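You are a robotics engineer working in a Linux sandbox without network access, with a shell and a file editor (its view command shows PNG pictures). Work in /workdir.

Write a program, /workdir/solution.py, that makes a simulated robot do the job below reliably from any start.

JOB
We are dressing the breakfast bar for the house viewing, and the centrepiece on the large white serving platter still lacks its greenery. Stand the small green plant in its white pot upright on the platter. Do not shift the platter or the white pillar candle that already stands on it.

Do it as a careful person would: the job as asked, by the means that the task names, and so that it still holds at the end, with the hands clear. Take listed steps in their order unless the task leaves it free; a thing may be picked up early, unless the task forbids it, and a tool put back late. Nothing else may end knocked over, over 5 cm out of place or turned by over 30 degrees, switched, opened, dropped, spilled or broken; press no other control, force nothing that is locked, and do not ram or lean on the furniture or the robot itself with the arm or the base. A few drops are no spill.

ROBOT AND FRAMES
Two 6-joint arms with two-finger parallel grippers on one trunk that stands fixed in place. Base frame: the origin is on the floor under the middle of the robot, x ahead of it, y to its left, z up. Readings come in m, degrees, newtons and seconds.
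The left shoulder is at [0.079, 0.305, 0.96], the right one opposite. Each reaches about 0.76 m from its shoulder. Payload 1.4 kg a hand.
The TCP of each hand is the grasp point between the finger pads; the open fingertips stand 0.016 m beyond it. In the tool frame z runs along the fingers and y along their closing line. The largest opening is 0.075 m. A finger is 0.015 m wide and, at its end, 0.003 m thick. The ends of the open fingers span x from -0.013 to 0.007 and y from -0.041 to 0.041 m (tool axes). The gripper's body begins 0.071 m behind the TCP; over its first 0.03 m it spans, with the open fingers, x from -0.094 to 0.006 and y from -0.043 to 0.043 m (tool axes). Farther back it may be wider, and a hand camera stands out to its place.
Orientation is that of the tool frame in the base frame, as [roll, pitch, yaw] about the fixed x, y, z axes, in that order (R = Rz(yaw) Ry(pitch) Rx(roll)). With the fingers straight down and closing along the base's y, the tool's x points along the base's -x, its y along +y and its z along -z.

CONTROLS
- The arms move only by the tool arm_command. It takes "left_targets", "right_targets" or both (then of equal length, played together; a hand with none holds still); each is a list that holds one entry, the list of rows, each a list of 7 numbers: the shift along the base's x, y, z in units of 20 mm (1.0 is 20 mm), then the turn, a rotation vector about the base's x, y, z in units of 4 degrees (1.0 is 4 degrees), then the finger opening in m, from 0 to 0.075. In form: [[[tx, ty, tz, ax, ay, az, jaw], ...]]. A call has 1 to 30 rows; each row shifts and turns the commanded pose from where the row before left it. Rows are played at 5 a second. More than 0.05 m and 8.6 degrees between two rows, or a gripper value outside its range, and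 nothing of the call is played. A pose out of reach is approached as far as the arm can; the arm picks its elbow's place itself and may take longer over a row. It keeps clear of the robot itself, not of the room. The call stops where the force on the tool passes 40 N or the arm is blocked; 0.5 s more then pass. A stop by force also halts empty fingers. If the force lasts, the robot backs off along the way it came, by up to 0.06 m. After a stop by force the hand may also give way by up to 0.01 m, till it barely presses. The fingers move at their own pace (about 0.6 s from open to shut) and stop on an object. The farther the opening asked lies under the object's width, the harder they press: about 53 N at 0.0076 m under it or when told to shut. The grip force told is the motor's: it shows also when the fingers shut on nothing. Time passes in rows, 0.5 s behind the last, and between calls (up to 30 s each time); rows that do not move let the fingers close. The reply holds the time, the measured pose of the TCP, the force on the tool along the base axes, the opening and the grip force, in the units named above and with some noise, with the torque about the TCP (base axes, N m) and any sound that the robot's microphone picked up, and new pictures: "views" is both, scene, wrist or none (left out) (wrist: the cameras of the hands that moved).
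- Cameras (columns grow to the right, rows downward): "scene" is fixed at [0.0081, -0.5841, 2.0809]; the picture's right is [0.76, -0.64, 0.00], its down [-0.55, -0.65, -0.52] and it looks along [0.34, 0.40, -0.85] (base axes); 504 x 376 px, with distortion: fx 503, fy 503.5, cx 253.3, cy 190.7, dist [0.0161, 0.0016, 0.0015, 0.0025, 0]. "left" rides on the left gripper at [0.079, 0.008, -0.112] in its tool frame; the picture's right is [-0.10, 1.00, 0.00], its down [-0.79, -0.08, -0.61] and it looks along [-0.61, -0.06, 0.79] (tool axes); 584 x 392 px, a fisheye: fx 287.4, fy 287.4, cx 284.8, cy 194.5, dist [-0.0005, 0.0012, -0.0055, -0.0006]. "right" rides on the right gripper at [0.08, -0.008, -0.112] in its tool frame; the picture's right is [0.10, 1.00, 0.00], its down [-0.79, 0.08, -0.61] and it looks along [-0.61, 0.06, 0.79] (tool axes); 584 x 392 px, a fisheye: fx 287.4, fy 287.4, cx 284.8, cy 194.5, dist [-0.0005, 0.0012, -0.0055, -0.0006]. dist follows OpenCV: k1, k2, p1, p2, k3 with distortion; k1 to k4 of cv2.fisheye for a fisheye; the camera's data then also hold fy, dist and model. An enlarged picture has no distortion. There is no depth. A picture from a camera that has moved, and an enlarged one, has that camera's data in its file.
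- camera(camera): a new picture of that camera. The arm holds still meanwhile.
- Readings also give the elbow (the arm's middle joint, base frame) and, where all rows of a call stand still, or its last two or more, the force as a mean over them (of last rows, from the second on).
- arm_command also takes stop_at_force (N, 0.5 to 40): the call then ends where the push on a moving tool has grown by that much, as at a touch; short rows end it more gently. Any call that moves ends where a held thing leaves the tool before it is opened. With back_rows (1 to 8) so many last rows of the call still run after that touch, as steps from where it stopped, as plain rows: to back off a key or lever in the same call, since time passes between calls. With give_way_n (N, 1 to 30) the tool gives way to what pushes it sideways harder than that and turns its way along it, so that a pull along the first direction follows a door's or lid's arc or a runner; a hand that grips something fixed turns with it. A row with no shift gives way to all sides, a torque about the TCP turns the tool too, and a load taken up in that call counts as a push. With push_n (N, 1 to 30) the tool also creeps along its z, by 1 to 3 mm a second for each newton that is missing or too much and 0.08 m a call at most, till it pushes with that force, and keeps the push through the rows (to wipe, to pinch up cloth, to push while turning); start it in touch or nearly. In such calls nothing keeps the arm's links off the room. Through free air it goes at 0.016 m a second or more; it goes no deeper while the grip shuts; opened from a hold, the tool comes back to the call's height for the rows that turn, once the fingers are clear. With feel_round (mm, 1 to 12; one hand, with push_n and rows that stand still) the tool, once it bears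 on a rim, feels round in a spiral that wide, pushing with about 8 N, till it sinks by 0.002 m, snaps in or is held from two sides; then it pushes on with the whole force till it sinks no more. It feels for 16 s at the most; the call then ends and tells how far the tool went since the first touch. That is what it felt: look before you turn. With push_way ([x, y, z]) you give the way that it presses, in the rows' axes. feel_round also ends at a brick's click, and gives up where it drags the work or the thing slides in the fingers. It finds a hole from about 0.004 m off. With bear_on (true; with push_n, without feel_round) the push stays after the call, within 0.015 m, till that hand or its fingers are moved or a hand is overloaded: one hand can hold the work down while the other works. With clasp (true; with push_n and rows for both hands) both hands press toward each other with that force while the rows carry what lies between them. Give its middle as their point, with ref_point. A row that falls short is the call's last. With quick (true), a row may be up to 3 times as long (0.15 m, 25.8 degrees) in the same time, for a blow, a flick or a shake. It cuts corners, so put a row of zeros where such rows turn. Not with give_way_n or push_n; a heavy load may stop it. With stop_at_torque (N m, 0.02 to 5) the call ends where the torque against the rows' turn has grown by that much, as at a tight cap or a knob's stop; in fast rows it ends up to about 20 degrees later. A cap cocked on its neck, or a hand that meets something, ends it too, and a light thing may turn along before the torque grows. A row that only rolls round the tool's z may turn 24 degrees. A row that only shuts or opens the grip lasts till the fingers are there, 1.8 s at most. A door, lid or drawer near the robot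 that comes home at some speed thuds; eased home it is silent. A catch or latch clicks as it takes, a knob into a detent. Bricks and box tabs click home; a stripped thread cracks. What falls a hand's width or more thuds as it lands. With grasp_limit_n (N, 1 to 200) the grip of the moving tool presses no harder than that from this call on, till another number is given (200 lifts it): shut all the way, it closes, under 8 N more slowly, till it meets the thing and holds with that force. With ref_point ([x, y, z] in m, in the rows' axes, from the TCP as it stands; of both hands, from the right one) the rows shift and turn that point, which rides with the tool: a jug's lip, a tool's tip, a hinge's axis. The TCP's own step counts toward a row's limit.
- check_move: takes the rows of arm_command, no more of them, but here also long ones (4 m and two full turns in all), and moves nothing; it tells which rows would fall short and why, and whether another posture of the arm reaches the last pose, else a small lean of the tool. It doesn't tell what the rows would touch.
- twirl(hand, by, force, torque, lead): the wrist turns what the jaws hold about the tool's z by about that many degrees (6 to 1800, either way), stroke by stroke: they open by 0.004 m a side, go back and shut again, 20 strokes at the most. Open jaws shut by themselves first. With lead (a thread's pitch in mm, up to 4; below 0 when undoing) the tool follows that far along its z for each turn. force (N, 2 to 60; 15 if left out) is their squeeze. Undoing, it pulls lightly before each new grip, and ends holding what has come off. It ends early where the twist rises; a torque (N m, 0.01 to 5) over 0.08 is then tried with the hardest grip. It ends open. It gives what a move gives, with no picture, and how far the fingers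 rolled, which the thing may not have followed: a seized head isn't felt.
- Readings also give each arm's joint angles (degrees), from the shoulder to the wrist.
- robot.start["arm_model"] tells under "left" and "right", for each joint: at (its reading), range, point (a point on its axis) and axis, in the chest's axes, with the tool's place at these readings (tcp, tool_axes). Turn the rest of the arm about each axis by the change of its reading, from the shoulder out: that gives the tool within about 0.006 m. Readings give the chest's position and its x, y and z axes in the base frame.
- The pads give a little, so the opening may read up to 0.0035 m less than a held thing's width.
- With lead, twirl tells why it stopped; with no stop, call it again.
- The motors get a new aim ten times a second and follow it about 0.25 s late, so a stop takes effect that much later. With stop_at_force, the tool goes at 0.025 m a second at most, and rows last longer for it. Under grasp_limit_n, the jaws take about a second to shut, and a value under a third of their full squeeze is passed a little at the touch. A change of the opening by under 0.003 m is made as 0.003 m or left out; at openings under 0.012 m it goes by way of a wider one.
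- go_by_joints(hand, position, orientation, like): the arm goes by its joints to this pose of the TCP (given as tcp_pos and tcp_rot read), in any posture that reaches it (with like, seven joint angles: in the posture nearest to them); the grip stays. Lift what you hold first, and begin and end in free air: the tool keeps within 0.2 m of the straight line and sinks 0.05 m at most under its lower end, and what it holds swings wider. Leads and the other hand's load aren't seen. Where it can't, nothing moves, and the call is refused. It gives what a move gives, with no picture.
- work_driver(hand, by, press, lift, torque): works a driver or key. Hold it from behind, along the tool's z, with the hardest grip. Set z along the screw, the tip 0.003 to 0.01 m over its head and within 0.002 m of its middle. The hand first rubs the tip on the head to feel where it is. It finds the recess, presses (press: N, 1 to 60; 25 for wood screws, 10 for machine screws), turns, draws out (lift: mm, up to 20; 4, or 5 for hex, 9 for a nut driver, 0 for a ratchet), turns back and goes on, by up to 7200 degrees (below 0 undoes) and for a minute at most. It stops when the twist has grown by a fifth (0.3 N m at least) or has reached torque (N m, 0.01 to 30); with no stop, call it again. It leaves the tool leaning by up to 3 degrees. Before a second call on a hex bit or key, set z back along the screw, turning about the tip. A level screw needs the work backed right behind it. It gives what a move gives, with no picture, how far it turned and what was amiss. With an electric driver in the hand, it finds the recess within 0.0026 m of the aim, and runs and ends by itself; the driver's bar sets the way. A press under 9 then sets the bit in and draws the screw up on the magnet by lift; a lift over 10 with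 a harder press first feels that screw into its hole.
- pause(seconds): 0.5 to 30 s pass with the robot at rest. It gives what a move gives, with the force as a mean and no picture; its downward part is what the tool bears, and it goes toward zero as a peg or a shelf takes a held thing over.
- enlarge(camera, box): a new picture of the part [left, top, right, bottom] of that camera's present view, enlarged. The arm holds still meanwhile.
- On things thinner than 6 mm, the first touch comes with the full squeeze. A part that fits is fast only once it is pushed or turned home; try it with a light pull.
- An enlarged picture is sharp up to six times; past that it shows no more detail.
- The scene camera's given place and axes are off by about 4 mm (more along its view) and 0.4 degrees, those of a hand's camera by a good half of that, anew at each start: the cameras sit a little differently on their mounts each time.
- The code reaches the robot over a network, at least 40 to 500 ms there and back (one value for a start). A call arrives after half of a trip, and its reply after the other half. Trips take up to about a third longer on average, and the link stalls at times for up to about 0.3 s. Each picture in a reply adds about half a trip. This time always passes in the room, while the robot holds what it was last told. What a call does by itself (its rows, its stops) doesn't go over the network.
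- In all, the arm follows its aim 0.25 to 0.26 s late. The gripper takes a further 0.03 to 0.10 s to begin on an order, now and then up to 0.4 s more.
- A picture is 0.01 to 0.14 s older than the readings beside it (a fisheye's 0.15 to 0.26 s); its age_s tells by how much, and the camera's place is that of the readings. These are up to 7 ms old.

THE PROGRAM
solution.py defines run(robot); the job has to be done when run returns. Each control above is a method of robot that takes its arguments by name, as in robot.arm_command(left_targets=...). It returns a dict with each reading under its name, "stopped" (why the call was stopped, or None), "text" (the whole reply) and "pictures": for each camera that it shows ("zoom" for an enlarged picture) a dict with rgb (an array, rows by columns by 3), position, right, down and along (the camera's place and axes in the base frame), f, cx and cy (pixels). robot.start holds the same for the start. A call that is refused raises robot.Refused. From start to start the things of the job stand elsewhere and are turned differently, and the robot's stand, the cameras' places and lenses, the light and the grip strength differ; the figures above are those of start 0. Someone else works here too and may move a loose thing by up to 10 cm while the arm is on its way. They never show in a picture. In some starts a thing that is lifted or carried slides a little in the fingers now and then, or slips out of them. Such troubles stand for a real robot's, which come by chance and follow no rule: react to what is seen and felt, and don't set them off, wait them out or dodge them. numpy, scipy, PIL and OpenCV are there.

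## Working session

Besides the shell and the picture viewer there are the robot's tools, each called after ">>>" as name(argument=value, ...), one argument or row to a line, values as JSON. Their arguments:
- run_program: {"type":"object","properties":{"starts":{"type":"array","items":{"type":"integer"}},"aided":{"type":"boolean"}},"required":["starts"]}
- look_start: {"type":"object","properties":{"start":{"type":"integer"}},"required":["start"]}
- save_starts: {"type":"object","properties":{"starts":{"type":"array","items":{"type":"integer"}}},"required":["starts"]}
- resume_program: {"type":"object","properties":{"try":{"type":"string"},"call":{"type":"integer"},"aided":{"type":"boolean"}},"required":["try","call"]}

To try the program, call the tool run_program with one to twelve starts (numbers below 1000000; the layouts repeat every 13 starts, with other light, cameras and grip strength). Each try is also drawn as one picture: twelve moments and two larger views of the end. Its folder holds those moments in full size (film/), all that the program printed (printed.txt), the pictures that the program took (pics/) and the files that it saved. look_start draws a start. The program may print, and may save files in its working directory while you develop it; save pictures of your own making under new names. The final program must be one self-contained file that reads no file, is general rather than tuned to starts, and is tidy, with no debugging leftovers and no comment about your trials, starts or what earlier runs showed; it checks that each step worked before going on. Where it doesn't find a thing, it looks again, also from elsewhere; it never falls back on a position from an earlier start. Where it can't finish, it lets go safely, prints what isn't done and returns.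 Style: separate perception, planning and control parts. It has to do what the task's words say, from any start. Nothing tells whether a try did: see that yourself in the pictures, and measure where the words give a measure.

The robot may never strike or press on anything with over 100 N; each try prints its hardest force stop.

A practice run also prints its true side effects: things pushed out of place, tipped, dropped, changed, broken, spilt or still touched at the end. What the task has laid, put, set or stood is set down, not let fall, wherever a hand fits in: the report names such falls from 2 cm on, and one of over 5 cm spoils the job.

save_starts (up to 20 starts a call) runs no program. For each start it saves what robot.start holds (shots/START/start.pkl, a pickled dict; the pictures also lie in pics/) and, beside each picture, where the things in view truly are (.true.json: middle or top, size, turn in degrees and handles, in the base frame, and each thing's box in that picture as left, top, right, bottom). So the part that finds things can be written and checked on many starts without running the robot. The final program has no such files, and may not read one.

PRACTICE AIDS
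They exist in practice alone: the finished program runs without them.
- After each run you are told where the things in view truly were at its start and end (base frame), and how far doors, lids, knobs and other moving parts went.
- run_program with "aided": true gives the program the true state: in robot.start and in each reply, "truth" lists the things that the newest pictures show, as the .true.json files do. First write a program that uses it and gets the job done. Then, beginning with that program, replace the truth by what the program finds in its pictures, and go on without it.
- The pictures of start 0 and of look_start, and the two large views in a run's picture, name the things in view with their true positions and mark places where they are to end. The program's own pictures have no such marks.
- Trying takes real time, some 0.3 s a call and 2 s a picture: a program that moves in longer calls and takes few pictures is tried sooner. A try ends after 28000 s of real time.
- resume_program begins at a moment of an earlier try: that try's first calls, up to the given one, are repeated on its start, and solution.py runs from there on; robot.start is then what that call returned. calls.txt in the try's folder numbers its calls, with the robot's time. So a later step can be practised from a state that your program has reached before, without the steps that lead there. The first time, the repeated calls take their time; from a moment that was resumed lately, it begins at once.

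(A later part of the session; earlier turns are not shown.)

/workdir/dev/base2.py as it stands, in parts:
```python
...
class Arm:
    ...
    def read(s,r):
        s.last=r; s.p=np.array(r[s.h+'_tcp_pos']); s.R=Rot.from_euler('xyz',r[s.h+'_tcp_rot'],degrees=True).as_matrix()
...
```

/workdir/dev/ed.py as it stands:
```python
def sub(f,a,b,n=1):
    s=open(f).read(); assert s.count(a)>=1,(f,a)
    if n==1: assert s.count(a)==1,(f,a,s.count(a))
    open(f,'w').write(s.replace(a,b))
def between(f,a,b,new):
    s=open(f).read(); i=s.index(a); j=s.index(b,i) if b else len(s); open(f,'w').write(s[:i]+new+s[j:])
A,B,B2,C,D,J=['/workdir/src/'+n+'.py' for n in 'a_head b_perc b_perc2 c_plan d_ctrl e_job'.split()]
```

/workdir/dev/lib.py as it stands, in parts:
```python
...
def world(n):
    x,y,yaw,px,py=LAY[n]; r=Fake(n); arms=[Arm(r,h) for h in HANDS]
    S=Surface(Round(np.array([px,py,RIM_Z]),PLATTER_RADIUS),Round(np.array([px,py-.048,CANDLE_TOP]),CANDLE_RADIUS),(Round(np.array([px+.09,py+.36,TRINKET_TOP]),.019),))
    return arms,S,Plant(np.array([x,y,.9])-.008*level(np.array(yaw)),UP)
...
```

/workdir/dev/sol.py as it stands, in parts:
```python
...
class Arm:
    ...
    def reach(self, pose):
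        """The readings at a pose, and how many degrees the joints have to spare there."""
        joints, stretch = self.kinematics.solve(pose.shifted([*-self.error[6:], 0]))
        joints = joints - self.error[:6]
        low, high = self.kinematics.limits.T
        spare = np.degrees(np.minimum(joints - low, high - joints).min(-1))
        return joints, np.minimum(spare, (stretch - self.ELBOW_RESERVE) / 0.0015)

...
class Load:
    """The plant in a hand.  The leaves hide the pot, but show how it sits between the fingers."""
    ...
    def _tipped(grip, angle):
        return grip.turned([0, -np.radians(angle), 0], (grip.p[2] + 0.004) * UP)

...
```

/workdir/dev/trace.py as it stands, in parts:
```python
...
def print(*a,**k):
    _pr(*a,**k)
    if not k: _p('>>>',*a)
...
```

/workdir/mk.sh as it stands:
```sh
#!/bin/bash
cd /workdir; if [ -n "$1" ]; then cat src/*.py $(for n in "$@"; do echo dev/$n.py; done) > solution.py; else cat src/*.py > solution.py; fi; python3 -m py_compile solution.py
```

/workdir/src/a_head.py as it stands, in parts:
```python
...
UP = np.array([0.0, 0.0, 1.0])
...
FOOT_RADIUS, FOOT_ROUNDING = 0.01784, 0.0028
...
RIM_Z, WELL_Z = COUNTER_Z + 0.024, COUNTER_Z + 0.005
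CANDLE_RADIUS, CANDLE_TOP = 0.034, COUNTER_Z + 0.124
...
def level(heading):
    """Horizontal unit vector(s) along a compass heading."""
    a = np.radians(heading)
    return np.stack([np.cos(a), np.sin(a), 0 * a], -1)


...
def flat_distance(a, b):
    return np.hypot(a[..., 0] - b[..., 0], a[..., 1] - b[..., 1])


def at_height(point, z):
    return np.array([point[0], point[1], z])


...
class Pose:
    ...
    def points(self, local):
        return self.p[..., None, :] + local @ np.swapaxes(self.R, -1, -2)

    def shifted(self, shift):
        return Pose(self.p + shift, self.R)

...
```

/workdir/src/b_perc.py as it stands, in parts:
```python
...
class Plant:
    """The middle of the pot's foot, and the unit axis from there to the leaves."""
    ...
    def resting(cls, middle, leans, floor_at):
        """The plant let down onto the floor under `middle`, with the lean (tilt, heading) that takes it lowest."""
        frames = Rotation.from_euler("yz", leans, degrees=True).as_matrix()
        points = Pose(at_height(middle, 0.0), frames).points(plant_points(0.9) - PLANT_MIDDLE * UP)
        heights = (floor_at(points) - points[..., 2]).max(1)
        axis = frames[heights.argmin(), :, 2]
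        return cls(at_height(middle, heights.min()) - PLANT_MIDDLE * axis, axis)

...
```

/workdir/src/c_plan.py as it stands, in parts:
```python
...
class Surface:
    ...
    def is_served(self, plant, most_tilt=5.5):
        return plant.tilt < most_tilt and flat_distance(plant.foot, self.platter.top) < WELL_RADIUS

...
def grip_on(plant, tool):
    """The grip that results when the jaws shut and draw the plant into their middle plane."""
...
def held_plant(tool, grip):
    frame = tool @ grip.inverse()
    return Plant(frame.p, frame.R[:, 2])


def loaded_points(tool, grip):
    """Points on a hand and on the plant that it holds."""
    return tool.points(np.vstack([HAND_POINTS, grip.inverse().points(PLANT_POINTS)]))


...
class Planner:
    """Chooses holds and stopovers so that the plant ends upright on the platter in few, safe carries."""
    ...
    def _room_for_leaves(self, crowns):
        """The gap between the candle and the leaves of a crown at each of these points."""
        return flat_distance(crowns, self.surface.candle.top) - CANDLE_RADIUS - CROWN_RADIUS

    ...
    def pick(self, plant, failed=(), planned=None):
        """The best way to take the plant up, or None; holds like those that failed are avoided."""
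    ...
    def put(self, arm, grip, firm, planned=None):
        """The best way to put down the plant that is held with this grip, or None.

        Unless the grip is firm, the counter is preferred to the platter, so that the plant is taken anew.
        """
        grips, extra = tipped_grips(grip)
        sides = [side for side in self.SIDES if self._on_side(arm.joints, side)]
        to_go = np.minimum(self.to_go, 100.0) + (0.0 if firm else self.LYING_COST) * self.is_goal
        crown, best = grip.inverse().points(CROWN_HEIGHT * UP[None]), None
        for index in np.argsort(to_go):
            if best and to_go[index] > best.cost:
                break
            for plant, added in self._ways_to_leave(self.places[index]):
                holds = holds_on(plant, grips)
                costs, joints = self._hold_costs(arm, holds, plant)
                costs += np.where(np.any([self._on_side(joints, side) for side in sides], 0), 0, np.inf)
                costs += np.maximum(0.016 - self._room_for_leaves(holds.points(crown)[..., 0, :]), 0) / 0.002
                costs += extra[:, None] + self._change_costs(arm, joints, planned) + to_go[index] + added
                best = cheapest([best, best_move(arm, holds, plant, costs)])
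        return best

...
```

```bash
cd /workdir; sed -n 1,224p src/c_plan.py
```

```text
# ================================================================= planning

def finger_profile():
    """A finger's outline in the tool's x and z, with its thickness, from the straight edge round to the heel."""
    corners = np.array([(0.008, -0.055, 0.020), (0.005, 0.016, 0.004), (-0.008, 0.016, 0.004), (-0.017, 0.0, 0.006),
                        (-0.034, -0.016, 0.010), (-0.054, -0.033, 0.015), (-0.074, -0.042, 0.020),
                        (-0.090, -0.046, 0.022)])
    pieces = [np.linspace(a, b, count, endpoint=False)
              for a, b, count in zip(corners, corners[1:], (9, 1, 1, 2, 4, 3, 2))]
    return np.vstack([*pieces, corners[-1:]])


def hand_points():
    """Points on the fingers (from shut on the pot to wide open), the body, the camera and the wrist."""
    points = [(x, side * y, z) for x, z, thickness in finger_profile()[8:] for side in (-1, 1)
              for y in (WALL_RADIUS, JAW_OPEN / 2 + thickness)]
    for x, half, z in ((0.008, 0.057, -0.055), (-0.094, 0.045, -0.07), (-0.094, 0.045, -0.1), (0.065, 0.02, -0.095),
                       (0.1, 0.02, -0.112), (0.105, 0.02, -0.135), (-0.08, 0.04, -0.2), (0.0, 0.04, -0.2)):
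        points += [(x, -half, z), (x, half, z)]
    return np.array(points)


HAND_POINTS, PLANT_POINTS = hand_points(), plant_points(1.12)
HAND_CAMERA = np.array([[0.08, 0.0, -0.112]])


@dataclass
class Surface:
    """The counter with what stands on it."""
    platter: Round
    candle: Round
    trinkets: tuple = ()

    def floor(self, points, margin=0.0):
        """Height of the counter or the platter; each place counts as lying `margin` nearer to the rim."""
        out = flat_distance(points, self.platter.top)
        dish = np.interp(out + margin, (WELL_RADIUS, WELL_RADIUS + 0.014, PLATTER_RADIUS),
                         (WELL_Z, WELL_Z + 0.01, RIM_Z))
        return np.where(out < PLATTER_RADIUS + margin, dish, COUNTER_Z)

    @property
    def things(self):
        return self.candle, *self.trinkets

    def is_served(self, plant, most_tilt=5.5):
        return plant.tilt < most_tilt and flat_distance(plant.foot, self.platter.top) < WELL_RADIUS

    def clearance(self, points, margin, things):
        """The least height of the points (last axis but one) over the floor and the given things."""
        z = self.floor(points, margin)
        for thing in things:
            under = flat_distance(points, thing.top) < thing.radius + 0.007
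            z = np.where(under, np.maximum(z, thing.top[2]), z)
        return (points[..., 2] - z).min(-1)


def grip_pose(lean, height, short=0.0):
    """The tool beside an upright plant at the origin, pointing along +x and `lean` degrees down."""
    lean, height, short = np.broadcast_arrays(np.radians(lean), height, short)
    sin, cos, zero = np.sin(lean), np.cos(lean), 0 * lean
    axes = [np.stack(v, -1) for v in ((sin, zero, cos), (zero, zero - 1, zero), (cos, zero, -sin))]
    return Pose(np.stack([-short, zero, height], -1), np.stack(axes, -1))


def grip_on(plant, tool):
    """The grip that results when the jaws shut and draw the plant into their middle plane."""
    closing = tool.R[:, 1]
    axis = unit(plant.axis - (plant.axis @ closing) * closing)
    forward = np.cross(axis, closing)
    foot = plant.at(0.035) - 0.035 * axis
    lean = np.degrees(np.arctan2(-tool.R[:, 2] @ axis, tool.R[:, 2] @ forward))
    return grip_pose(lean, (tool.p - foot) @ axis, (foot - tool.p) @ forward)


def held_plant(tool, grip):
    frame = tool @ grip.inverse()
    return Plant(frame.p, frame.R[:, 2])


def loaded_points(tool, grip):
    """Points on a hand and on the plant that it holds."""
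    return tool.points(np.vstack([HAND_POINTS, grip.inverse().points(PLANT_POINTS)]))


def into_leaves(grips, half_opening):
    """How deep the fingers reach into the crown at each grip."""
    x, z, _ = finger_profile().T
    edge = np.stack([x, 0 * x, z], -1)
    edge = np.vstack([edge[:-1] + share * np.diff(edge, axis=0) for share in (0, 0.33, 0.67)])
    points = grips.points(np.vstack([edge + [0, side * half_opening, 0] for side in (-1, 1)]))
    crown = np.interp(points[..., 2], *CROWN_PROFILE, left=0, right=0)
    return np.maximum(crown - np.hypot(points[..., 0], points[..., 1]), 0).max(-1)


def usable_grips():
    """Grips on the pot that keep the fingers fairly clear of the leaves."""
    upright = [(lean, height, 0.004) for lean in range(34, 56, 3) for height in np.arange(0.028, 0.047, 0.002)]
    others = [(lean, height, 0.0) for lean in range(-170, 40, 10) for height in (0.03, 0.04)]
    grips = grip_pose(*np.array(upright + others).T)
    return grips[into_leaves(grips, wall_radius(0.04)) < 0.012]


def are_firm(grips, plant):
    """A lying plant that is taken from its crown's side hides its pot, and its leaves are in the way."""
    return (plant.tilt < 30) | (grips.R[..., 2, 2] > -np.sin(np.radians(47)))


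def grip_costs(grips, plant):
    """Fingers that press on the leaves push a standing plant along; a lying one cannot give way to them."""
    tolerated = 0.006 if plant.tilt < 30 else 0.0025
    return ((into_leaves(grips, wall_radius(0.04)) / tolerated) ** 2 + np.abs(grips.p[:, 2] - 0.04) / 0.01
            + np.where(are_firm(grips, plant), 0.0, 10.0))


def release_costs(slants, drops):
    """The cost of letting the plant go a little aslant or aloft."""
    return (slants / 5.5) ** 2 + drops / 0.004


def release_table(grips):
    """[held, posed]: the cost of letting go with the hand posed as for another grip."""
    slants = np.arccos(np.clip(grips.R[..., 2] @ grips.R[..., 2].T, -1, 1))
    drops = grips.p[:, 2] - grips.p[:, 2, None] - FOOT_RADIUS * slants
    costs = release_costs(np.degrees(slants), np.maximum(drops, 0))
    return np.where((np.degrees(slants) < 10) & (drops > -0.0015), costs, np.inf)


def rolled_grips(grips):
    """Each grip also rolled a little and moved towards its lower finger, which adds reach; and the added costs."""
    rolls = np.array([0.0, -5, 5, -10, 10, -14, 14, -18, 18])[:, None]
    shifts = np.clip(-rolls / 10, -1, 1) * [0, 0.006, 0]
    rolled = Pose((grips.p + shifts[:, None]).reshape(-1, 3),
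                  (turn(np.radians(rolls) * [1, 0, 0])[:, None] @ grips.R).reshape(-1, 3, 3))
    return rolled, np.repeat((rolls / 8) ** 2, len(grips.p)) + (into_leaves(rolled, JAW_OPEN / 2) / 0.008) ** 2


def tipped_grips(grip):
    """The grip with the plant a little aslant or aloft, as it may still be let go; and the added costs."""
    ways = np.array([(roll, pitch, drop) for roll in (0, -4, 4) for pitch in (0, -3, 3, -6, 6, -9, 9)
                     for drop in (0, 0.003, 0.006, 0.01)])
    spins, slants = np.radians(ways * [1, 1, 0]), np.hypot(ways[:, 0], ways[:, 1])
    lifts = ways[:, 2] + FOOT_RADIUS * np.radians(slants)
    return Pose(lifts[:, None] * UP, turn(spins)) @ grip, release_costs(slants, ways[:, 2])


def way_out(hold, axis):
    """The direction in which a hand backs off a plant: along the fingers, but staying under the leaves."""
    back, forward = -hold.R[..., 2], unit(np.cross(axis, hold.R[..., 1]))
    outward, rise = dot(back, forward)[..., None], dot(back, axis)[..., None]
    return unit(outward * forward + np.minimum(rise, 0.27 * np.abs(outward)) * axis)


def holds_on(plant, grips):
    """Tool poses [grip, way] for every way round the plant."""
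    spins = turn(np.radians(np.arange(0, 360, 4.0))[:, None] * UP)
    return Pose(plant.foot, plant.frame.R @ spins) @ grips[:, None]


def radial_hand(heading, pitch):
    """Orientation of a hand that points along a heading and `pitch` degrees down, straight edges underneath."""
    return turn(np.radians(heading + 180) * UP) @ grip_pose(180 - pitch, 0).R


def hook_on(plant, hand):
    """The pose, for a hand of this orientation, in which the fingers' straight edges bear on the leaves."""
    points, crown = plant_points(0.9), plant.at(CROWN_HEIGHT)
    leaves = (plant.frame.points(points[points[:, 2] > LIP_TOP]) - crown) @ hand
    touched = leaves[leaves[:, 0].argmin()]
    return Pose(crown + hand @ [touched[0] + 0.005, 0.0, touched[2]], hand)


@dataclass
class Move:
    """One arm's hold on the plant, either to take it up or to put it down."""
    arm: object
    hold: Pose
    plant: Plant
    cost: float

    @property
    def is_firm(self):
        return are_firm(grip_on(self.plant, self.hold), self.plant)

    def backed(self, distance, rise=0.0):
        return self.hold.shifted(distance * way_out(self.hold, self.plant.axis) + rise * UP)

    @property
    def near_look(self):
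        return self.arm.nearest(self.backed(NEAR_LOOK, 0.012))

    @property
    def far_look(self):
        far = self.backed(FAR_LOOK, 0.04)
        return self.arm.nearest(far) if self.arm.nearest(far).gap_to(far)[0] < 0.015 else self.near_look


@dataclass
class Rake:
    """One arm's way to draw the plant nearer: it hooks its fingers over the leaves and pulls."""
    arm: object
    hook: Pose
    pull: np.ndarray
    cost: float


class Planner:
    """Chooses holds and stopovers so that the plant ends upright on the platter in few, safe carries."""

    CARRY_COST, LYING_COST = 4.0, 15.0
    LYING_TILTS = (68, 83, 98, 113)
    RAKE_STROKE = 0.085
    SIDES = (-1, 1)     # the hand keeps rolled to one side during a carry, so that the plant never turns over

    def __init__(self, arms, surface):
        self.arms, self.surface = arms, surface
        self.grips = usable_grips()
        goals, goal_costs = self._platter_places()
        stopovers = self._counter_places()
        self.places = goals + stopovers
        self.is_goal = np.arange(len(self.places)) < len(goals)
        holding = np.array([self._hold_table(arm) for arm in arms])     # [arm, side, place, grip]
        gripping = np.array([grip_costs(self.grips, plant) + self.LYING_COST * (plant.tilt > 30)
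```

```bash
cd /workdir; cat src/d_ctrl.py; for s in 264 265 266 268 269 270 271; do echo == $s; grep -E "release|>>>" runs/067_start$s/trace.txt | cut -c1-150; done
```

```text
# ================================================================== control

class Setback(Exception):
    """A step did not go as planned."""


class Arm:
    """One arm.  Its readings are a little off; poses going in and out here are corrected for that.

    The error is modelled as an offset for each joint and a level shift, and is learnt from the hand's camera.
    """

    ERROR_DOUBT = np.array([*np.radians([1.1, 0.8, 0.8, 2.5, 2.5, 2.5]), 0.008, 0.008])
    ERROR_DRIFT = np.array([*np.radians([0.2, 0.2, 0.2, 0.4, 0.4, 0.4]), 0.004, 0.004])
    ELBOW_RESERVE = 0.007       # nearer to full stretch, neither the moves nor the force readings are sound
    FRICTION = np.radians([0.17, 0.68, 0.42, 0.26, 0.4, 0.28])    # how far each joint trails its command

    def __init__(self, robot, hand):
        self.robot, self.hand = robot, hand
        self.kinematics = Kinematics(robot.start, hand)
        self.error, self.error_covariance = np.zeros(8), np.diag(self.ERROR_DOUBT ** 2)
        self.sag, self.direction = np.zeros(6), np.zeros(6)
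        self.jaw = JAW_OPEN
        self._note(robot.start)
        self.aim = self.reading
        self.raised = Pose(at_height(self.reading.p - [0.02, 0, 0], COUNTER_Z + 0.1), self.reading.R)
        root = self.kinematics.root
        self.home = self.raised.turned(np.radians(np.copysign(28, root[1])) * UP, root)

    def _note(self, reply):
        self.reading = Pose(np.array(reply[f"{self.hand}_tcp_pos"]),
                            Rotation.from_euler("xyz", reply[f"{self.hand}_tcp_rot"], degrees=True).as_matrix())
        self.joints = self.kinematics.solve(self.reading)[0]
        self.gap = reply[f"{self.hand}_finger_gap"]

    def _pose_with(self, joints, error):
        return self.kinematics.pose(joints + error[:6]).shifted([*error[6:], 0])

    @property
    def pose(self):
        return self._pose_with(self.joints, self.error)

    @property
    def is_out(self):
        return flat_distance(self.reading.p, self.home.p) > 0.05 or self.reading.gap_to(self.home)[1] > 20

    def pose_at(self, joints, rise):
        """The pose at these readings, with the shoulder turned further so that the hand rises."""
        radius = flat_distance(self._pose_with(joints, self.error).p, self.kinematics.root)
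        return self._pose_with(joints - np.eye(6)[1] * rise / radius, self.error)

    def reach(self, pose):
        """The readings at a pose, and how many degrees the joints have to spare there."""
        joints, stretch = self.kinematics.solve(pose.shifted([*-self.error[6:], 0]))
        joints = joints - self.error[:6]
        low, high = self.kinematics.limits.T
        spare = np.degrees(np.minimum(joints - low, high - joints).min(-1))
        return joints, np.minimum(spare, (stretch - self.ELBOW_RESERVE) / 0.0015)

    def joints_near(self, pose):
        """The readings at a pose or, where the arm does not get there, as near as it gets."""
        short = max(self.ELBOW_RESERVE - self.kinematics.solve(pose.shifted([*-self.error[6:], 0]))[1], 0.0)
        inward = level(heading_of(self.kinematics.root - self.kinematics.wrist(pose)))
        return self._within_limits(self.reach(pose.shifted(1.1 * short * inward))[0])

    def nearest(self, pose):
        return self._pose_with(self.joints_near(pose), self.error)

    def _within_limits(self, joints):
        return np.clip(joints, *(self.kinematics.limits.T + np.radians([[0.8], [-0.8]])))

    # ---- the hand's camera

    def view(self, picture):
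        """A picture of this hand's camera, placed where the hand actually is."""
        pose = self.pose
        correction = pose @ self.reading.inverse()
        moved = dict(picture, position=correction.p + correction.R @ np.array(picture["position"]))
        for axis in ("right", "down", "along"):
            moved[axis] = correction.R @ np.array(picture[axis])
        twists = []
        for nudge in self._error_spread().T:
            change = self._pose_with(self.joints, self.error + 0.01 * nudge) @ pose.inverse()
            twists.append(100 * np.concatenate([change.p, Rotation.from_matrix(change.R).as_rotvec()]))
        return View(moved, np.array(twists).T)

    def _error_spread(self):
        return np.linalg.cholesky(self.error_covariance + np.diag(self.ERROR_DRIFT ** 2))

    def doubt_anew(self):
        """Let the next sightings overrule what has been learnt so far."""
        self.error_covariance = np.diag(self.ERROR_DOUBT ** 2)

    def learn(self, sighting):
        """Improve the error model from a sighting made with this hand's camera."""
        spread = self._error_spread()
        self.error = self.error + spread @ sighting.camera_draw
        self.error_covariance = spread @ sighting.camera_covariance @ spread.T

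    # ---- moving

    def _play(self, aims, **options):
        """Send the aims, which are poses as the joints read them, as rows."""
        for first in range(0, len(aims), 30):
            part = aims[first:first + 30]
            rows = [[*map(float, (end.p - start.p) / 0.02), *map(float, np.degrees(turn_between(start.R, end.R)) / 4),
                     float(self.jaw)] for start, end in zip([self.aim, *part], part)]
            try:
                reply = self.robot.arm_command(**{f"{self.hand}_targets": [rows]}, **options)
            except self.robot.Refused as refusal:
                raise Setback(f"a move was refused: {refusal}") from refusal
            self._note(reply)
            self.aim = self.reading if reply["stopped"] else part[-1]
            if reply["stopped"]:
                raise Setback(reply["stopped"])

    def follow(self, poses, step=0.025, spin=5.0):
        """Pass through the poses in straight lines, leading each joint by its friction."""
        aims, last, joints, before = [], self.pose, self.joints, self.joints
        for pose in poses:
            distance, angle = last.gap_to(pose)
            count = int(max(1, np.ceil(distance / step - 0.2), np.ceil(angle / spin - 0.2)))
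            for i in range(count):
                previous, joints = joints, self.joints_near(last.towards(pose, (i + 1) / count))
                moving = np.abs(joints - previous) > np.radians(0.02)
                self.direction = np.where(moving, np.sign(joints - previous), self.direction)
                command = self._within_limits(joints + self.direction * self.FRICTION - self.sag)
                aims += self._split(aims[-1] if aims else self.aim, self.kinematics.pose(command))
            last = pose
        self._play(aims + aims[-1:])
        distance, angle = self.reading.gap_to(self.aim)
        if distance > 0.03 or angle > 7:
            raise Setback(f"the {self.hand} hand did not get where it was sent")
        surprise = np.clip(self.joints - command + self.direction * self.FRICTION - self.sag, -0.01, 0.01)
        moved = np.abs(self.joints - before) > np.radians(0.15)
        self.sag = np.clip(self.sag + np.where(moved, 0.6, 0.3) * surprise, -0.025, 0.025)

    @staticmethod
    def _split(start, end):
        """The end pose, with as many poses before it as keep each row within its limits."""
        distance, angle = start.gap_to(end)
        count = 1 + int(max(distance / 0.045, angle / 8))
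        return [start.towards(end, (i + 1) / count) for i in range(count)]

    def return_home(self):
        """Nothing holds the hand up at home; if it is off its aim there, the aim is out of step and is set anew."""
        try:
            self.follow(travel_route(self, self.home))
        finally:
            if self.reading.gap_to(self.aim)[0] > 0.015:
                self.aim, self.sag = self.reading, np.zeros(6)

    def settle(self, pose, tolerance=0.002):
        """Make up for what the last move fell short of a pose."""
        for _ in range(2):
            if self.pose.gap_to(pose)[0] > tolerance:
                self.follow([pose], step=0.004)

    def set_jaw(self, opening, **options):
        self.jaw = min(opening, JAW_OPEN)
        self._play([self.aim] * 4, **options)

    @property
    def holds_pot(self):
        return self.jaw == 0 and 2 * FOOT_RADIUS < self.gap < 2 * LIP_RADIUS + 0.004


class Load:
    """The plant in a hand.  The leaves hide the pot, but show how it sits between the fingers."""

    # The crown looks lower in the hand's picture the farther the plant has tipped forward: shares, and degrees.
    TIPPING = (0.2, 0.31, 0.47, 0.65, 1.0, 1.1), (115.0, 80.0, 45.0, 32.0, 0.0, -3.0)

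    def __init__(self, move, crown_before, view):
        """From the move that took it, its crown as seen before the fingers shut, and a view after that."""
        arm, tool = move.arm, move.arm.pose
        self.arm, self.joints, self.level = arm, arm.joints, tool.p[2]
        self.is_firm = move.is_firm and 2 * wall_radius(0.015) < arm.gap < 2 * LIP_RADIUS
        self.grip = grip_on(move.plant, tool)
        self.up = self.grip.R @ tool.R[2]
        held = held_plant(tool, self.grip)
        under_leaves = (view.eye - held.foot) @ held.axis > PLANT_HEIGHT + 0.03
        self.crown = sight_crown(view, held) if under_leaves else None
        if self.crown and crown_before:
            pushed = (self.crown.offset - crown_before.offset) @ unit(np.cross(held.axis, tool.R[:, 1]))
            slid = np.clip(0.5 * pushed, -0.006, 0.006)
            tipped = np.degrees((pushed - slid) / (CROWN_HEIGHT - self.grip.p[2]))
            self.grip = self._tipped(self.grip, np.clip(tipped, -15, 15)).shifted([-slid, 0, 0])
        self.first_grip = self.grip

    @staticmethod
    def _tipped(grip, angle):
        return grip.turned([0, -np.radians(angle), 0], (grip.p[2] + 0.004) * UP)

    def update(self, view):
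        """Follow the plant's tipping, and what the arm has learnt about the height at which it took hold."""
        grip = self.first_grip.shifted((self.arm.pose_at(self.joints, 0.0).p[2] - self.level) * self.up)
        if self.crown:
            crown = sight_crown(view, held_plant(self.arm.pose, self.first_grip))
            grip = self._tipped(grip, np.interp(crown.height / self.crown.height if crown else 0.0, *self.TIPPING))
        self.grip = grip
== 264
 11  25s >>> Trying again: the plant is not where it was seen.
 42  81s release  | true 549 -27 z12 yaw 137 tilt 2 lag -1.8 F [-1.  1.  1.]
 71 148s >>> Done: the plant stands on the platter.
== 265
 14  34s >>> Trying again: the plant is not where it was seen.
 46  98s release  | true 555 -123 z6 yaw -24 tilt 4 lag -0.8 F [-2. -1. -1.]
 61 130s >>> Done: the plant stands on the platter.
== 266
 36  61s release  | true 518 -170 z12 yaw 144 tilt 9 lag 1.4 F [-1. -0.  1.]
 51  89s >>> Done: the plant stands on the platter.
== 268
 29  53s release  | true 566 -175 z7 yaw -171 tilt 4 lag -2.2 F [-3. -2. -0.]
 44  82s >>> Done: the plant stands on the platter.
== 269
 36  58s release  | true 547 -226 z7 yaw -124 tilt 6 lag 1.2 F [-0. -0.  1.]
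 50  84s >>> Done: the plant stands on the platter.
== 270
 40  64s release  | true 548 -79 z9 yaw 72 tilt 3 lag -4.0 F [-0.  0. -0.]
 55  94s >>> Done: the plant stands on the platter.
== 271
 25  43s release  | true 481 86 z0 yaw -124 tilt 0 lag 2.2 F [ 1. -2.  2.]
 59 118s >>> Trying again: the right hand did not get where it was sent.
 59 118s release  | true 478 28 z13 yaw -154 tilt 108 lag 30.1 F [-2. -3.  4.]
 82 171s >>> Trying again: stopped in row 6 (right hand): the held thing left the tool; the commanded pose is now the measured one.
 82 171s release  | true 515 53 z-20 yaw -139 tilt 76 lag 0.0 F [6. 3. 2.]
111 227s release  | true 466 26 z-15 yaw -157 tilt 70 lag 0.7 F [ 1. -0.  2.]
146 288s release  | true 561 -128 z12 yaw -174 tilt 10 lag -3.2 F [-1. -0.  1.]
161 315s >>> Done: the plant stands on the platter.
```

```bash
cd /workdir; cat dev/t25.py; cat > dev/t30.py <<'E'
import glob,re,sys
rows=[]
for f in sorted(glob.glob('/workdir/runs/0[4-6]*_start*/trace.txt')):
    L=open(f).read().split('\n')
    put=None
    for i,l in enumerate(L):
        if ' put [' in l: put=l
        m=re.search(r'release +\| true (-?\d+) (-?\d+) z(-?\d+) yaw (-?\d+) tilt (\d+) lag (-?[\d.]+)',l)
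        if m and put:
            x,y,z,yaw,t=map(int,m.groups()[:5])
            pm=re.search(r'\[lean (-?\d+) h (-?\d+) s (-?\d+)\].* ([lr]) lean (-?\d+) h (-?\d+) s (-?\d+) hd (-?\d+) roll (-?\d+) slack (\d+) cost ([\d.]+) \((-?\d+) (-?\d+)\) tilt (\d+)',put)
            if not pm: continue
            # on platter?
            pl=[re.search(r'sight_platter [\d.]+ [\d.]+ \[ *(-?[\d.]+) +(-?[\d.]+) *\]',k) for k in L[:i]]
            pl=[p for p in pl if p]
            if not pl: continue
            px,py=map(float,pl[-1].groups())
            if ((int(pm[12])-px)**2+(int(pm[13])-py)**2)**.5>70 or int(pm[14])>0: continue
            nxt=None
            for k in L[i+1:i+14]:
                n=re.search(r'\| true (-?\d+) (-?\d+) z(-?\d+) yaw (-?\d+) tilt (\d+)',k)
                if n: nxt=n;break
            rows.append((f.split('/')[3],pm[4],z,t,int(pm[6])-int(pm[2]),int(pm[5])-int(pm[1]),int(pm[10]),int(nxt[5]) if nxt else -1))
import numpy as np
for r in rows:
    if r[2]>=12 or r[7]>10: print(r)
print(len(rows))
for run in sorted({r[0][:3] for r in rows}):
    R=[r for r in rows if r[0][:3]==run]
    print(run,len(R),'z',[r[2] for r in R],'plan',[r[4] for r in R])
E
python3 dev/t30.py
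```

```text
from lib import *
import multiprocessing as mp
def sim(args):
    n,=args
    arms,S,pl0=world(n); P=Planner(arms,S); out=[]
    rng=np.random.default_rng(n)
    for k in range(14):
        mid=pl0.foot+.1*level(np.array(rng.uniform(0,360))); 
        if k%2: mid=at_height(S.platter.top,.9)+.17*level(np.array(rng.uniform(60,150)))
        if mid[0]<.4: continue
        hd=rng.uniform(-150,-30)
        pl=Plant.resting(mid,[(t,hd) for t in range(52,112,2)],S.floor) if k>2 else Plant(at_height(mid,.9),UP)
        for a in arms: a.joints=a.reach(a.home)[0]
        m=P.pick(pl)
        if not m or not m.is_firm: continue
        a=m.arm; a.joints=a.reach(m.hold)[0]; g=grip_on(pl,a.pose); mv=None; near=1; high=0; legs=0
        for legs in range(30):
            mv=P.put(a,g,True,mv)
            if mv is None or not S.is_served(mv.plant): break
            way=P.carry_route(a,g,mv.hold)
            if flat_distance(a.pose.p,mv.hold.p)<.015 and a.pose.gap_to(mv.hold)[1]<10: break
            w=way[:1] if P.headroom(a.pose,g,())<CARRY_HEADROOM/2 else way[:min(8,len(way)-3)] if len(way)>6 else way
            for p in w:
                X=loaded_points(p,g); near=min(near,flat_distance(X[X[:,2]<CANDLE_TOP],S.candle.top).min(initial=1)-CANDLE_RADIUS); high=max(high,P.headroom(p,g,()))
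            a.joints=a.joints_near(w[-1])
        if mv and S.is_served(mv.plant):
            X=loaded_points(mv.hold,g); end=flat_distance(X[X[:,2]<CANDLE_TOP],S.candle.top).min()-CANDLE_RADIUS
            out.append('%s t%.0f:%.0f/%.0f s%.0f a%.0f d%.0f'%(a.hand[0],pl.tilt,near*1e3,end*1e3,a.reach(mv.hold)[1],held_plant(mv.hold,g).tilt,1e3*(held_plant(mv.hold,g).foot[2]-WELL_Z)))
    return '%d  '%n+' | '.join(out)
if __name__=='__main__':
    with mp.Pool(2) as p: print(*p.map(sim,[(n,) for n in (0,1,2,6,9,10)]),sep='\n')
('040_start184', 'l', 8, 7, 13, 9, 5, 72)
('040_start192', 'r', 12, 1, 2, 3, 18, 0)
('040_start196', 'l', 21, 16, 13, 9, 3, 7)
('041_start202', 'r', 18, 59, 2, 6, 18, 76)
('044_start212', 'r', 61, 15, 7, 6, 9, 76)
('050_start223', 'r', 5, 2, 1, 3, 22, 66)
('050_start223', 'r', -16, 66, 1, 3, 22, 66)
('050_start223', 'r', -22, 68, 8, 6, 23, 68)
('050_start224', 'r', 9, 5, 1, 3, 18, 78)
('050_start224', 'r', -13, 78, 1, 3, 18, 78)
('050_start225', 'l', 6, 9, 2, 3, 4, 66)
('050_start226', 'r', 6, 5, 2, 3, 17, 67)
('050_start227', 'r', 15, 11, 6, 6, 26, 78)
('050_start229', 'r', 8, 1, 5, 3, 16, 76)
('050_start230', 'r', 6, 6, 0, 0, 19, 21)
('050_start231', 'r', 12, 6, 2, 6, 18, 72)
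('050_start231', 'r', -19, 72, 2, 6, 18, 72)
('050_start231', 'r', -19, 72, 2, 6, 18, 72)
('050_start231', 'r', -19, 72, 2, 6, 18, 72)
('050_start231', 'r', -19, 72, 2, 6, 18, 72)
('058_start232', 'r', 6, 1, 1, 3, 19, 78)
('058_start233', 'r', 11, 8, 5, 6, 15, 67)
('058_start235', 'l', 5, 3, 2, 0, 5, 80)
('058_start235', 'l', -13, 80, 2, 0, 5, 80)
('058_start235', 'l', -13, 80, 2, 0, 5, 80)
('058_start235', 'l', -13, 80, 2, 0, 5, 80)
('058_start236', 'l', 6, 4, 3, 6, 7, 67)
('058_start237', 'r', 9, 8, 1, 3, 12, 78)
('058_start238', 'l', 6, 4, 2, 3, 5, 64)
('058_start239', 'r', 5, 3, 1, 3, 16, 76)
('058_start240', 'r', 7, 7, 2, 3, 26, 76)
('058_start240', 'r', 28, 15, 12, 6, 26, 88)
('058_start241', 'r', 9, 6, 6, 6, 14, 71)
('058_start241', 'r', -16, 71, 6, 6, 14, 71)
('058_start243', 'r', 6, 8, 2, 6, 17, 67)
('064_start245', 'r', -24, 72, 8, 6, 15, 72)
('064_start252', 'r', 16, 4, 8, 6, 17, 0)
('067_start264', 'l', 12, 2, 11, 0, 3, 13)
('067_start266', 'r', 12, 9, 8, 3, 21, 0)
('067_start267', 'r', 22, 3, 12, 3, 9, 79)
('067_start271', 'r', -20, 76, 9, 6, 14, 76)
('067_start271', 'r', 12, 10, 8, 3, 16, 0)
112
040 13 z [8, 6, 8, 6, 7, 7, 8, 6, 5, 12, 9, 10, 21] plan [13, 9, 1, 2, 10, 1, 3, 1, 3, 2, 5, 4, 13]
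041 10 z [7, 7, 8, 8, 6, 18, 8, 5, 8, 7] plan [1, 2, 6, 1, 1, 2, 2, 0, 1, 0]
042 1 z [5] plan [1]
044 2 z [61, 7] plan [7, 9]
045 1 z [6] plan [8]
046 12 z [9, 6, 5, 6, 7, 7, 6, 6, 6, 7, 8, 5] plan [3, 2, 1, 2, 2, 1, 3, 1, 1, 4, 1, 5]
047 1 z [7] plan [5]
048 1 z [6] plan [11]
049 1 z [7] plan [6]
050 19 z [5, -16, -22, 10, 9, -13, 6, 8, 6, 9, 15, 8, 8, 6, 12, -19, -19, -19, -19] plan [1, 1, 8, 8, 1, 1, 2, 8, 2, 9, 6, 5, 8, 0, 2, 2, 2, 2, 2]
058 19 z [6, 8, 11, 5, -13, -13, -13, 6, 9, 6, 11, 5, 7, 28, 9, -16, -16, 5, 6] plan [1, 8, 5, 2, 2, 2, 2, 3, 1, 2, 13, 1, 2, 12, 6, 6, 6, 1, 2]
059 1 z [6] plan [9]
060 1 z [6] plan [3]
061 1 z [9] plan [8]
063 1 z [6] plan [8]
064 13 z [-24, 6, 9, 7, 6, 6, 8, 5, 16, 6, 5, 5, 7] plan [8, 6, 6, 3, 1, 5, 2, 1, 8, 0, 1, 2, 0]
066 2 z [9, 7] plan [5, 3]
067 13 z [10, 7, 6, 7, 12, 6, 12, 22, 7, 7, 9, -20, 12] plan [5, 1, 8, 5, 11, 2, 8, 12, 2, 0, 5, 9, 8]
```

```bash
cd /workdir; cp src/c_plan.py /tmp/c_new.py; cat > dev/t31.py <<'E'
from lib import *
import multiprocessing as mp
def sim(args):
    n,=args
    arms,S,pl0=world(n); P=Planner(arms,S); out=[]
    rng=np.random.default_rng(n)
    for k in range(26):
        if k<10: mid=pl0.foot+rng.uniform(0,.1)*level(np.array(rng.uniform(0,360)))
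        else: mid=at_height(S.platter.top,.9)+rng.uniform(.17,.22)*level(np.array(rng.uniform(80,130)))
        if mid[0]<.42: continue
        hd=rng.uniform(-180,180)
        pl=Plant.resting(mid,[(t,hd) for t in range(52,112,2)],S.floor) if k>19 else Plant(at_height(mid,.9),UP)
        tip=rng.uniform(-3,12); up=rng.uniform(-.003,.01)
        for a in arms: a.joints=a.reach(a.home)[0]
        m=P.pick(pl)
        if not m or not m.is_firm: continue
        a=m.arm; a.joints=a.reach(m.hold)[0]; g=grip_on(pl,a.pose)
        first=P.put(a,g,True,None)
        g=Load._tipped(g,tip).shifted([0,0,up])
        mv=P.put(a,g,True,None)
        if mv is None: out.append((2,0,0,0,0,0)); continue
        if not S.is_served(mv.plant): out.append((1,first is not None and S.is_served(first.plant),0,0,0,0)); continue
        X=loaded_points(mv.hold,g); end=flat_distance(X[X[:,2]<CANDLE_TOP],S.candle.top).min()-CANDLE_RADIUS
        h=held_plant(mv.hold,g)
        out.append((0,0,end*1e3,a.reach(mv.hold)[1],h.tilt,1e3*(h.foot[2]-WELL_Z-FOOT_RADIUS*np.radians(h.tilt))))
    return out
if __name__=='__main__':
    with mp.Pool(3) as p: R=np.array(sum(p.map(sim,[(n,) for n in range(13)]),[]),float)
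    G=R[R[:,0]==0]
    print('n',len(R),'direct',len(G),'stopover',(R[:,0]==1).sum(),'of which unplanned',int(R[:,1].sum()),'none',(R[:,0]==2).sum())
    for name,c in zip(('leaf','slack','slant','drop'),G[:,2:].T): print(name,np.round(np.percentile(c,[0,5,25,50,75,95,100]),1))
    print('drops',{d:int((np.round(G[:,5])==d).sum()) for d in (0,3,6,10)},'leaf<0',int((G[:,2]<0).sum()))
E
sed -n 1,30p dev/lib.py; nproc
cp bak/src_ctx9/c_plan.py src/c_plan.py; ./mk.sh; cd dev; echo OLD; time python3 t31.py; cd ..; cp /tmp/c_new.py src/c_plan.py; ./mk.sh; cd dev; echo NEW; python3 t31.py
```

```text
import json,pickle,glob,sys,time,os
_src=''.join(open(f).read() for f in sorted(glob.glob('/workdir/src/*.py')))
exec(compile(_src,'src','exec'))
np.set_printoptions(precision=3,suppress=True,linewidth=170)
def loadp(f):
    p=json.load(open(f.replace('.png','.json'))); p['rgb']=cv2.imread(f)[:,:,::-1].copy(); return p
def loadv(f): return View(loadp(f))
def startof(n): return pickle.load(open(f'/workdir/shots/{n}/start.pkl','rb'))
def crop(view,c,half,pts=(),size=300,label=''):
    u=view.pixel(c); k=size/2/(half*view.scale(c)); M=np.array([[k,0,size/2-k*u[0]],[0,k,size/2-k*u[1]]])
    im=cv2.warpAffine(np.ascontiguousarray(view.rgb[:,:,::-1]),M,(size,size),flags=cv2.INTER_CUBIC)
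    for P,col in zip(pts,((0,0,255),(255,255,0),(0,255,255))):
        for a in view.pixel(P)@M[:,:2].T+M[:,2]: cv2.circle(im,(int(round(a[0])),int(round(a[1]))),1,col,-1)
    cv2.putText(im,label,(3,12),0,.4,(0,255,255),1)
    return im
def sheet(ims,n,f='/workdir/dev/t.png'):
    ims=list(ims)
    while len(ims)%n: ims.append(ims[0]*0)
    cv2.imwrite(f,np.vstack([np.hstack(ims[i:i+n]) for i in range(0,len(ims),n)]))
LAY={0:(.641,.074,164,.57,-.17),1:(.669,.183,-171,.57,-.07),2:(.42,.138,-64,.52,-.12),3:(.443,.053,-173,.57,-.22),4:(.488,.301,-138,.57,-.07),5:(.479,.115,0,.57,-.17),6:(.548,.048,170,.52,-.22),7:(.547,.161,84,.57,-.17),8:(.481,.025,-147,.57,-.22),9:(.472,.019,-92,.57,-.27),10:(.433,.135,95,.57,-.12),11:(.515,.202,-106,.57,-.17),12:(.542,.068,-18,.57,-.27)}
class Fake:
    def __init__(s,n): s.start=startof(n)
def world(n):
    x,y,yaw,px,py=LAY[n]; r=Fake(n); arms=[Arm(r,h) for h in HANDS]
    S=Surface(Round(np.array([px,py,RIM_Z]),PLATTER_RADIUS),Round(np.array([px,py-.048,CANDLE_TOP]),CANDLE_RADIUS),(Round(np.array([px+.09,py+.36,TRINKET_TOP]),.019),))
    return arms,S,Plant(np.array([x,y,.9])-.008*level(np.array(yaw)),UP)
def gtxt(g): return 'lean %.0f h %.0f s %.0f'%(np.degrees(np.arctan2(-g.R[2,2],g.R[0,2])),g.p[2]*1000,-g.p[0]*1000)
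def mtxt(m):
    q,sl=m.arm.reach(m.hold); z=m.hold.R[:,2]
    return '%s %s hd %.0f pitch %.0f roll %.0f j6 %.0f slack %.0f cost %.1f at (%.3f %.3f) tilt %.0f/%.0f'%(m.arm.hand[0],gtxt(grip_on(m.plant,m.hold)),heading_of(z),np.degrees(np.arcsin(-z[2])),np.degrees(np.arcsin(m.hold.R[2,1])),np.degrees(q[5]),sl,m.cost,*m.plant.foot[:2],m.plant.tilt,heading_of(m.plant.axis))
2
OLD
n 307 direct 215 stopover 92 of which unplanned 4 none 0
leaf [-10.2  -4.    0.6   3.2   7.1  11.5  15.4]
slack [ 1.6  4.7 10.  14.5 17.3 23.  25. ]
slant [0.  3.  4.  6.  6.  9.  9.8]
drop [-0. -0. -0.  3.  6. 10. 10.]
drops {0: 90, 3: 50, 6: 32, 10: 43} leaf<0 46
NEW
n 307 direct 181 stopover 126 of which unplanned 37 none 0
leaf [ 6.7  8.2 10.1 11.5 13.4 14.5 15.4]
slack [ 1.6  4.6  7.8 10.6 13.  17.5 24.6]
slant [0.  0.  4.  5.  5.  7.2 9.8]
drop [-0. -0.  0.  6. 10. 10. 10.]
drops {0: 52, 3: 28, 6: 23, 10: 78} leaf<0 0
real	2m59.648s
user	5m24.945s
sys	0m7.202s
```

```bash
cd /workdir/dev; sed -i 's/mp.Pool(3)/mp.Pool(2)/' t31.py; cat > /tmp/e.py <<'E'
from ed import *
sub(C,'''    return (slants / 5.5) ** 2 + drops / 0.004
''','''    return (slants / 5.5) ** 2 + drops / 0.005 + (drops / 0.0045) ** 2
''')
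sub(C,'np.maximum(0.016 - self._room_for_leaves(holds.points(crown)[..., 0, :]), 0) / 0.002','np.maximum(0.007 - self._room_for_leaves(holds.points(crown)[..., 0, :]), 0) / 0.003')
E
PYTHONPATH=. python3 /tmp/e.py; cd ..; ./mk.sh; cd dev; python3 t31.py
```

```text
n 307 direct 182 stopover 125 of which unplanned 36 none 0
leaf [-2.4  0.2  2.1  5.4  7.2 12.6 15.4]
slack [ 1.6  4.7  8.6 13.4 16.9 19.1 24.6]
slant [0.  3.  3.3 6.  7.2 9.8 9.8]
drop [-0. -0. -0.  0.  3.  3.  6.]
drops {0: 113, 3: 67, 6: 2, 10: 0} leaf<0 4
```

```bash
cd /workdir; ./mk.sh trace
```

```text
(no output)
```

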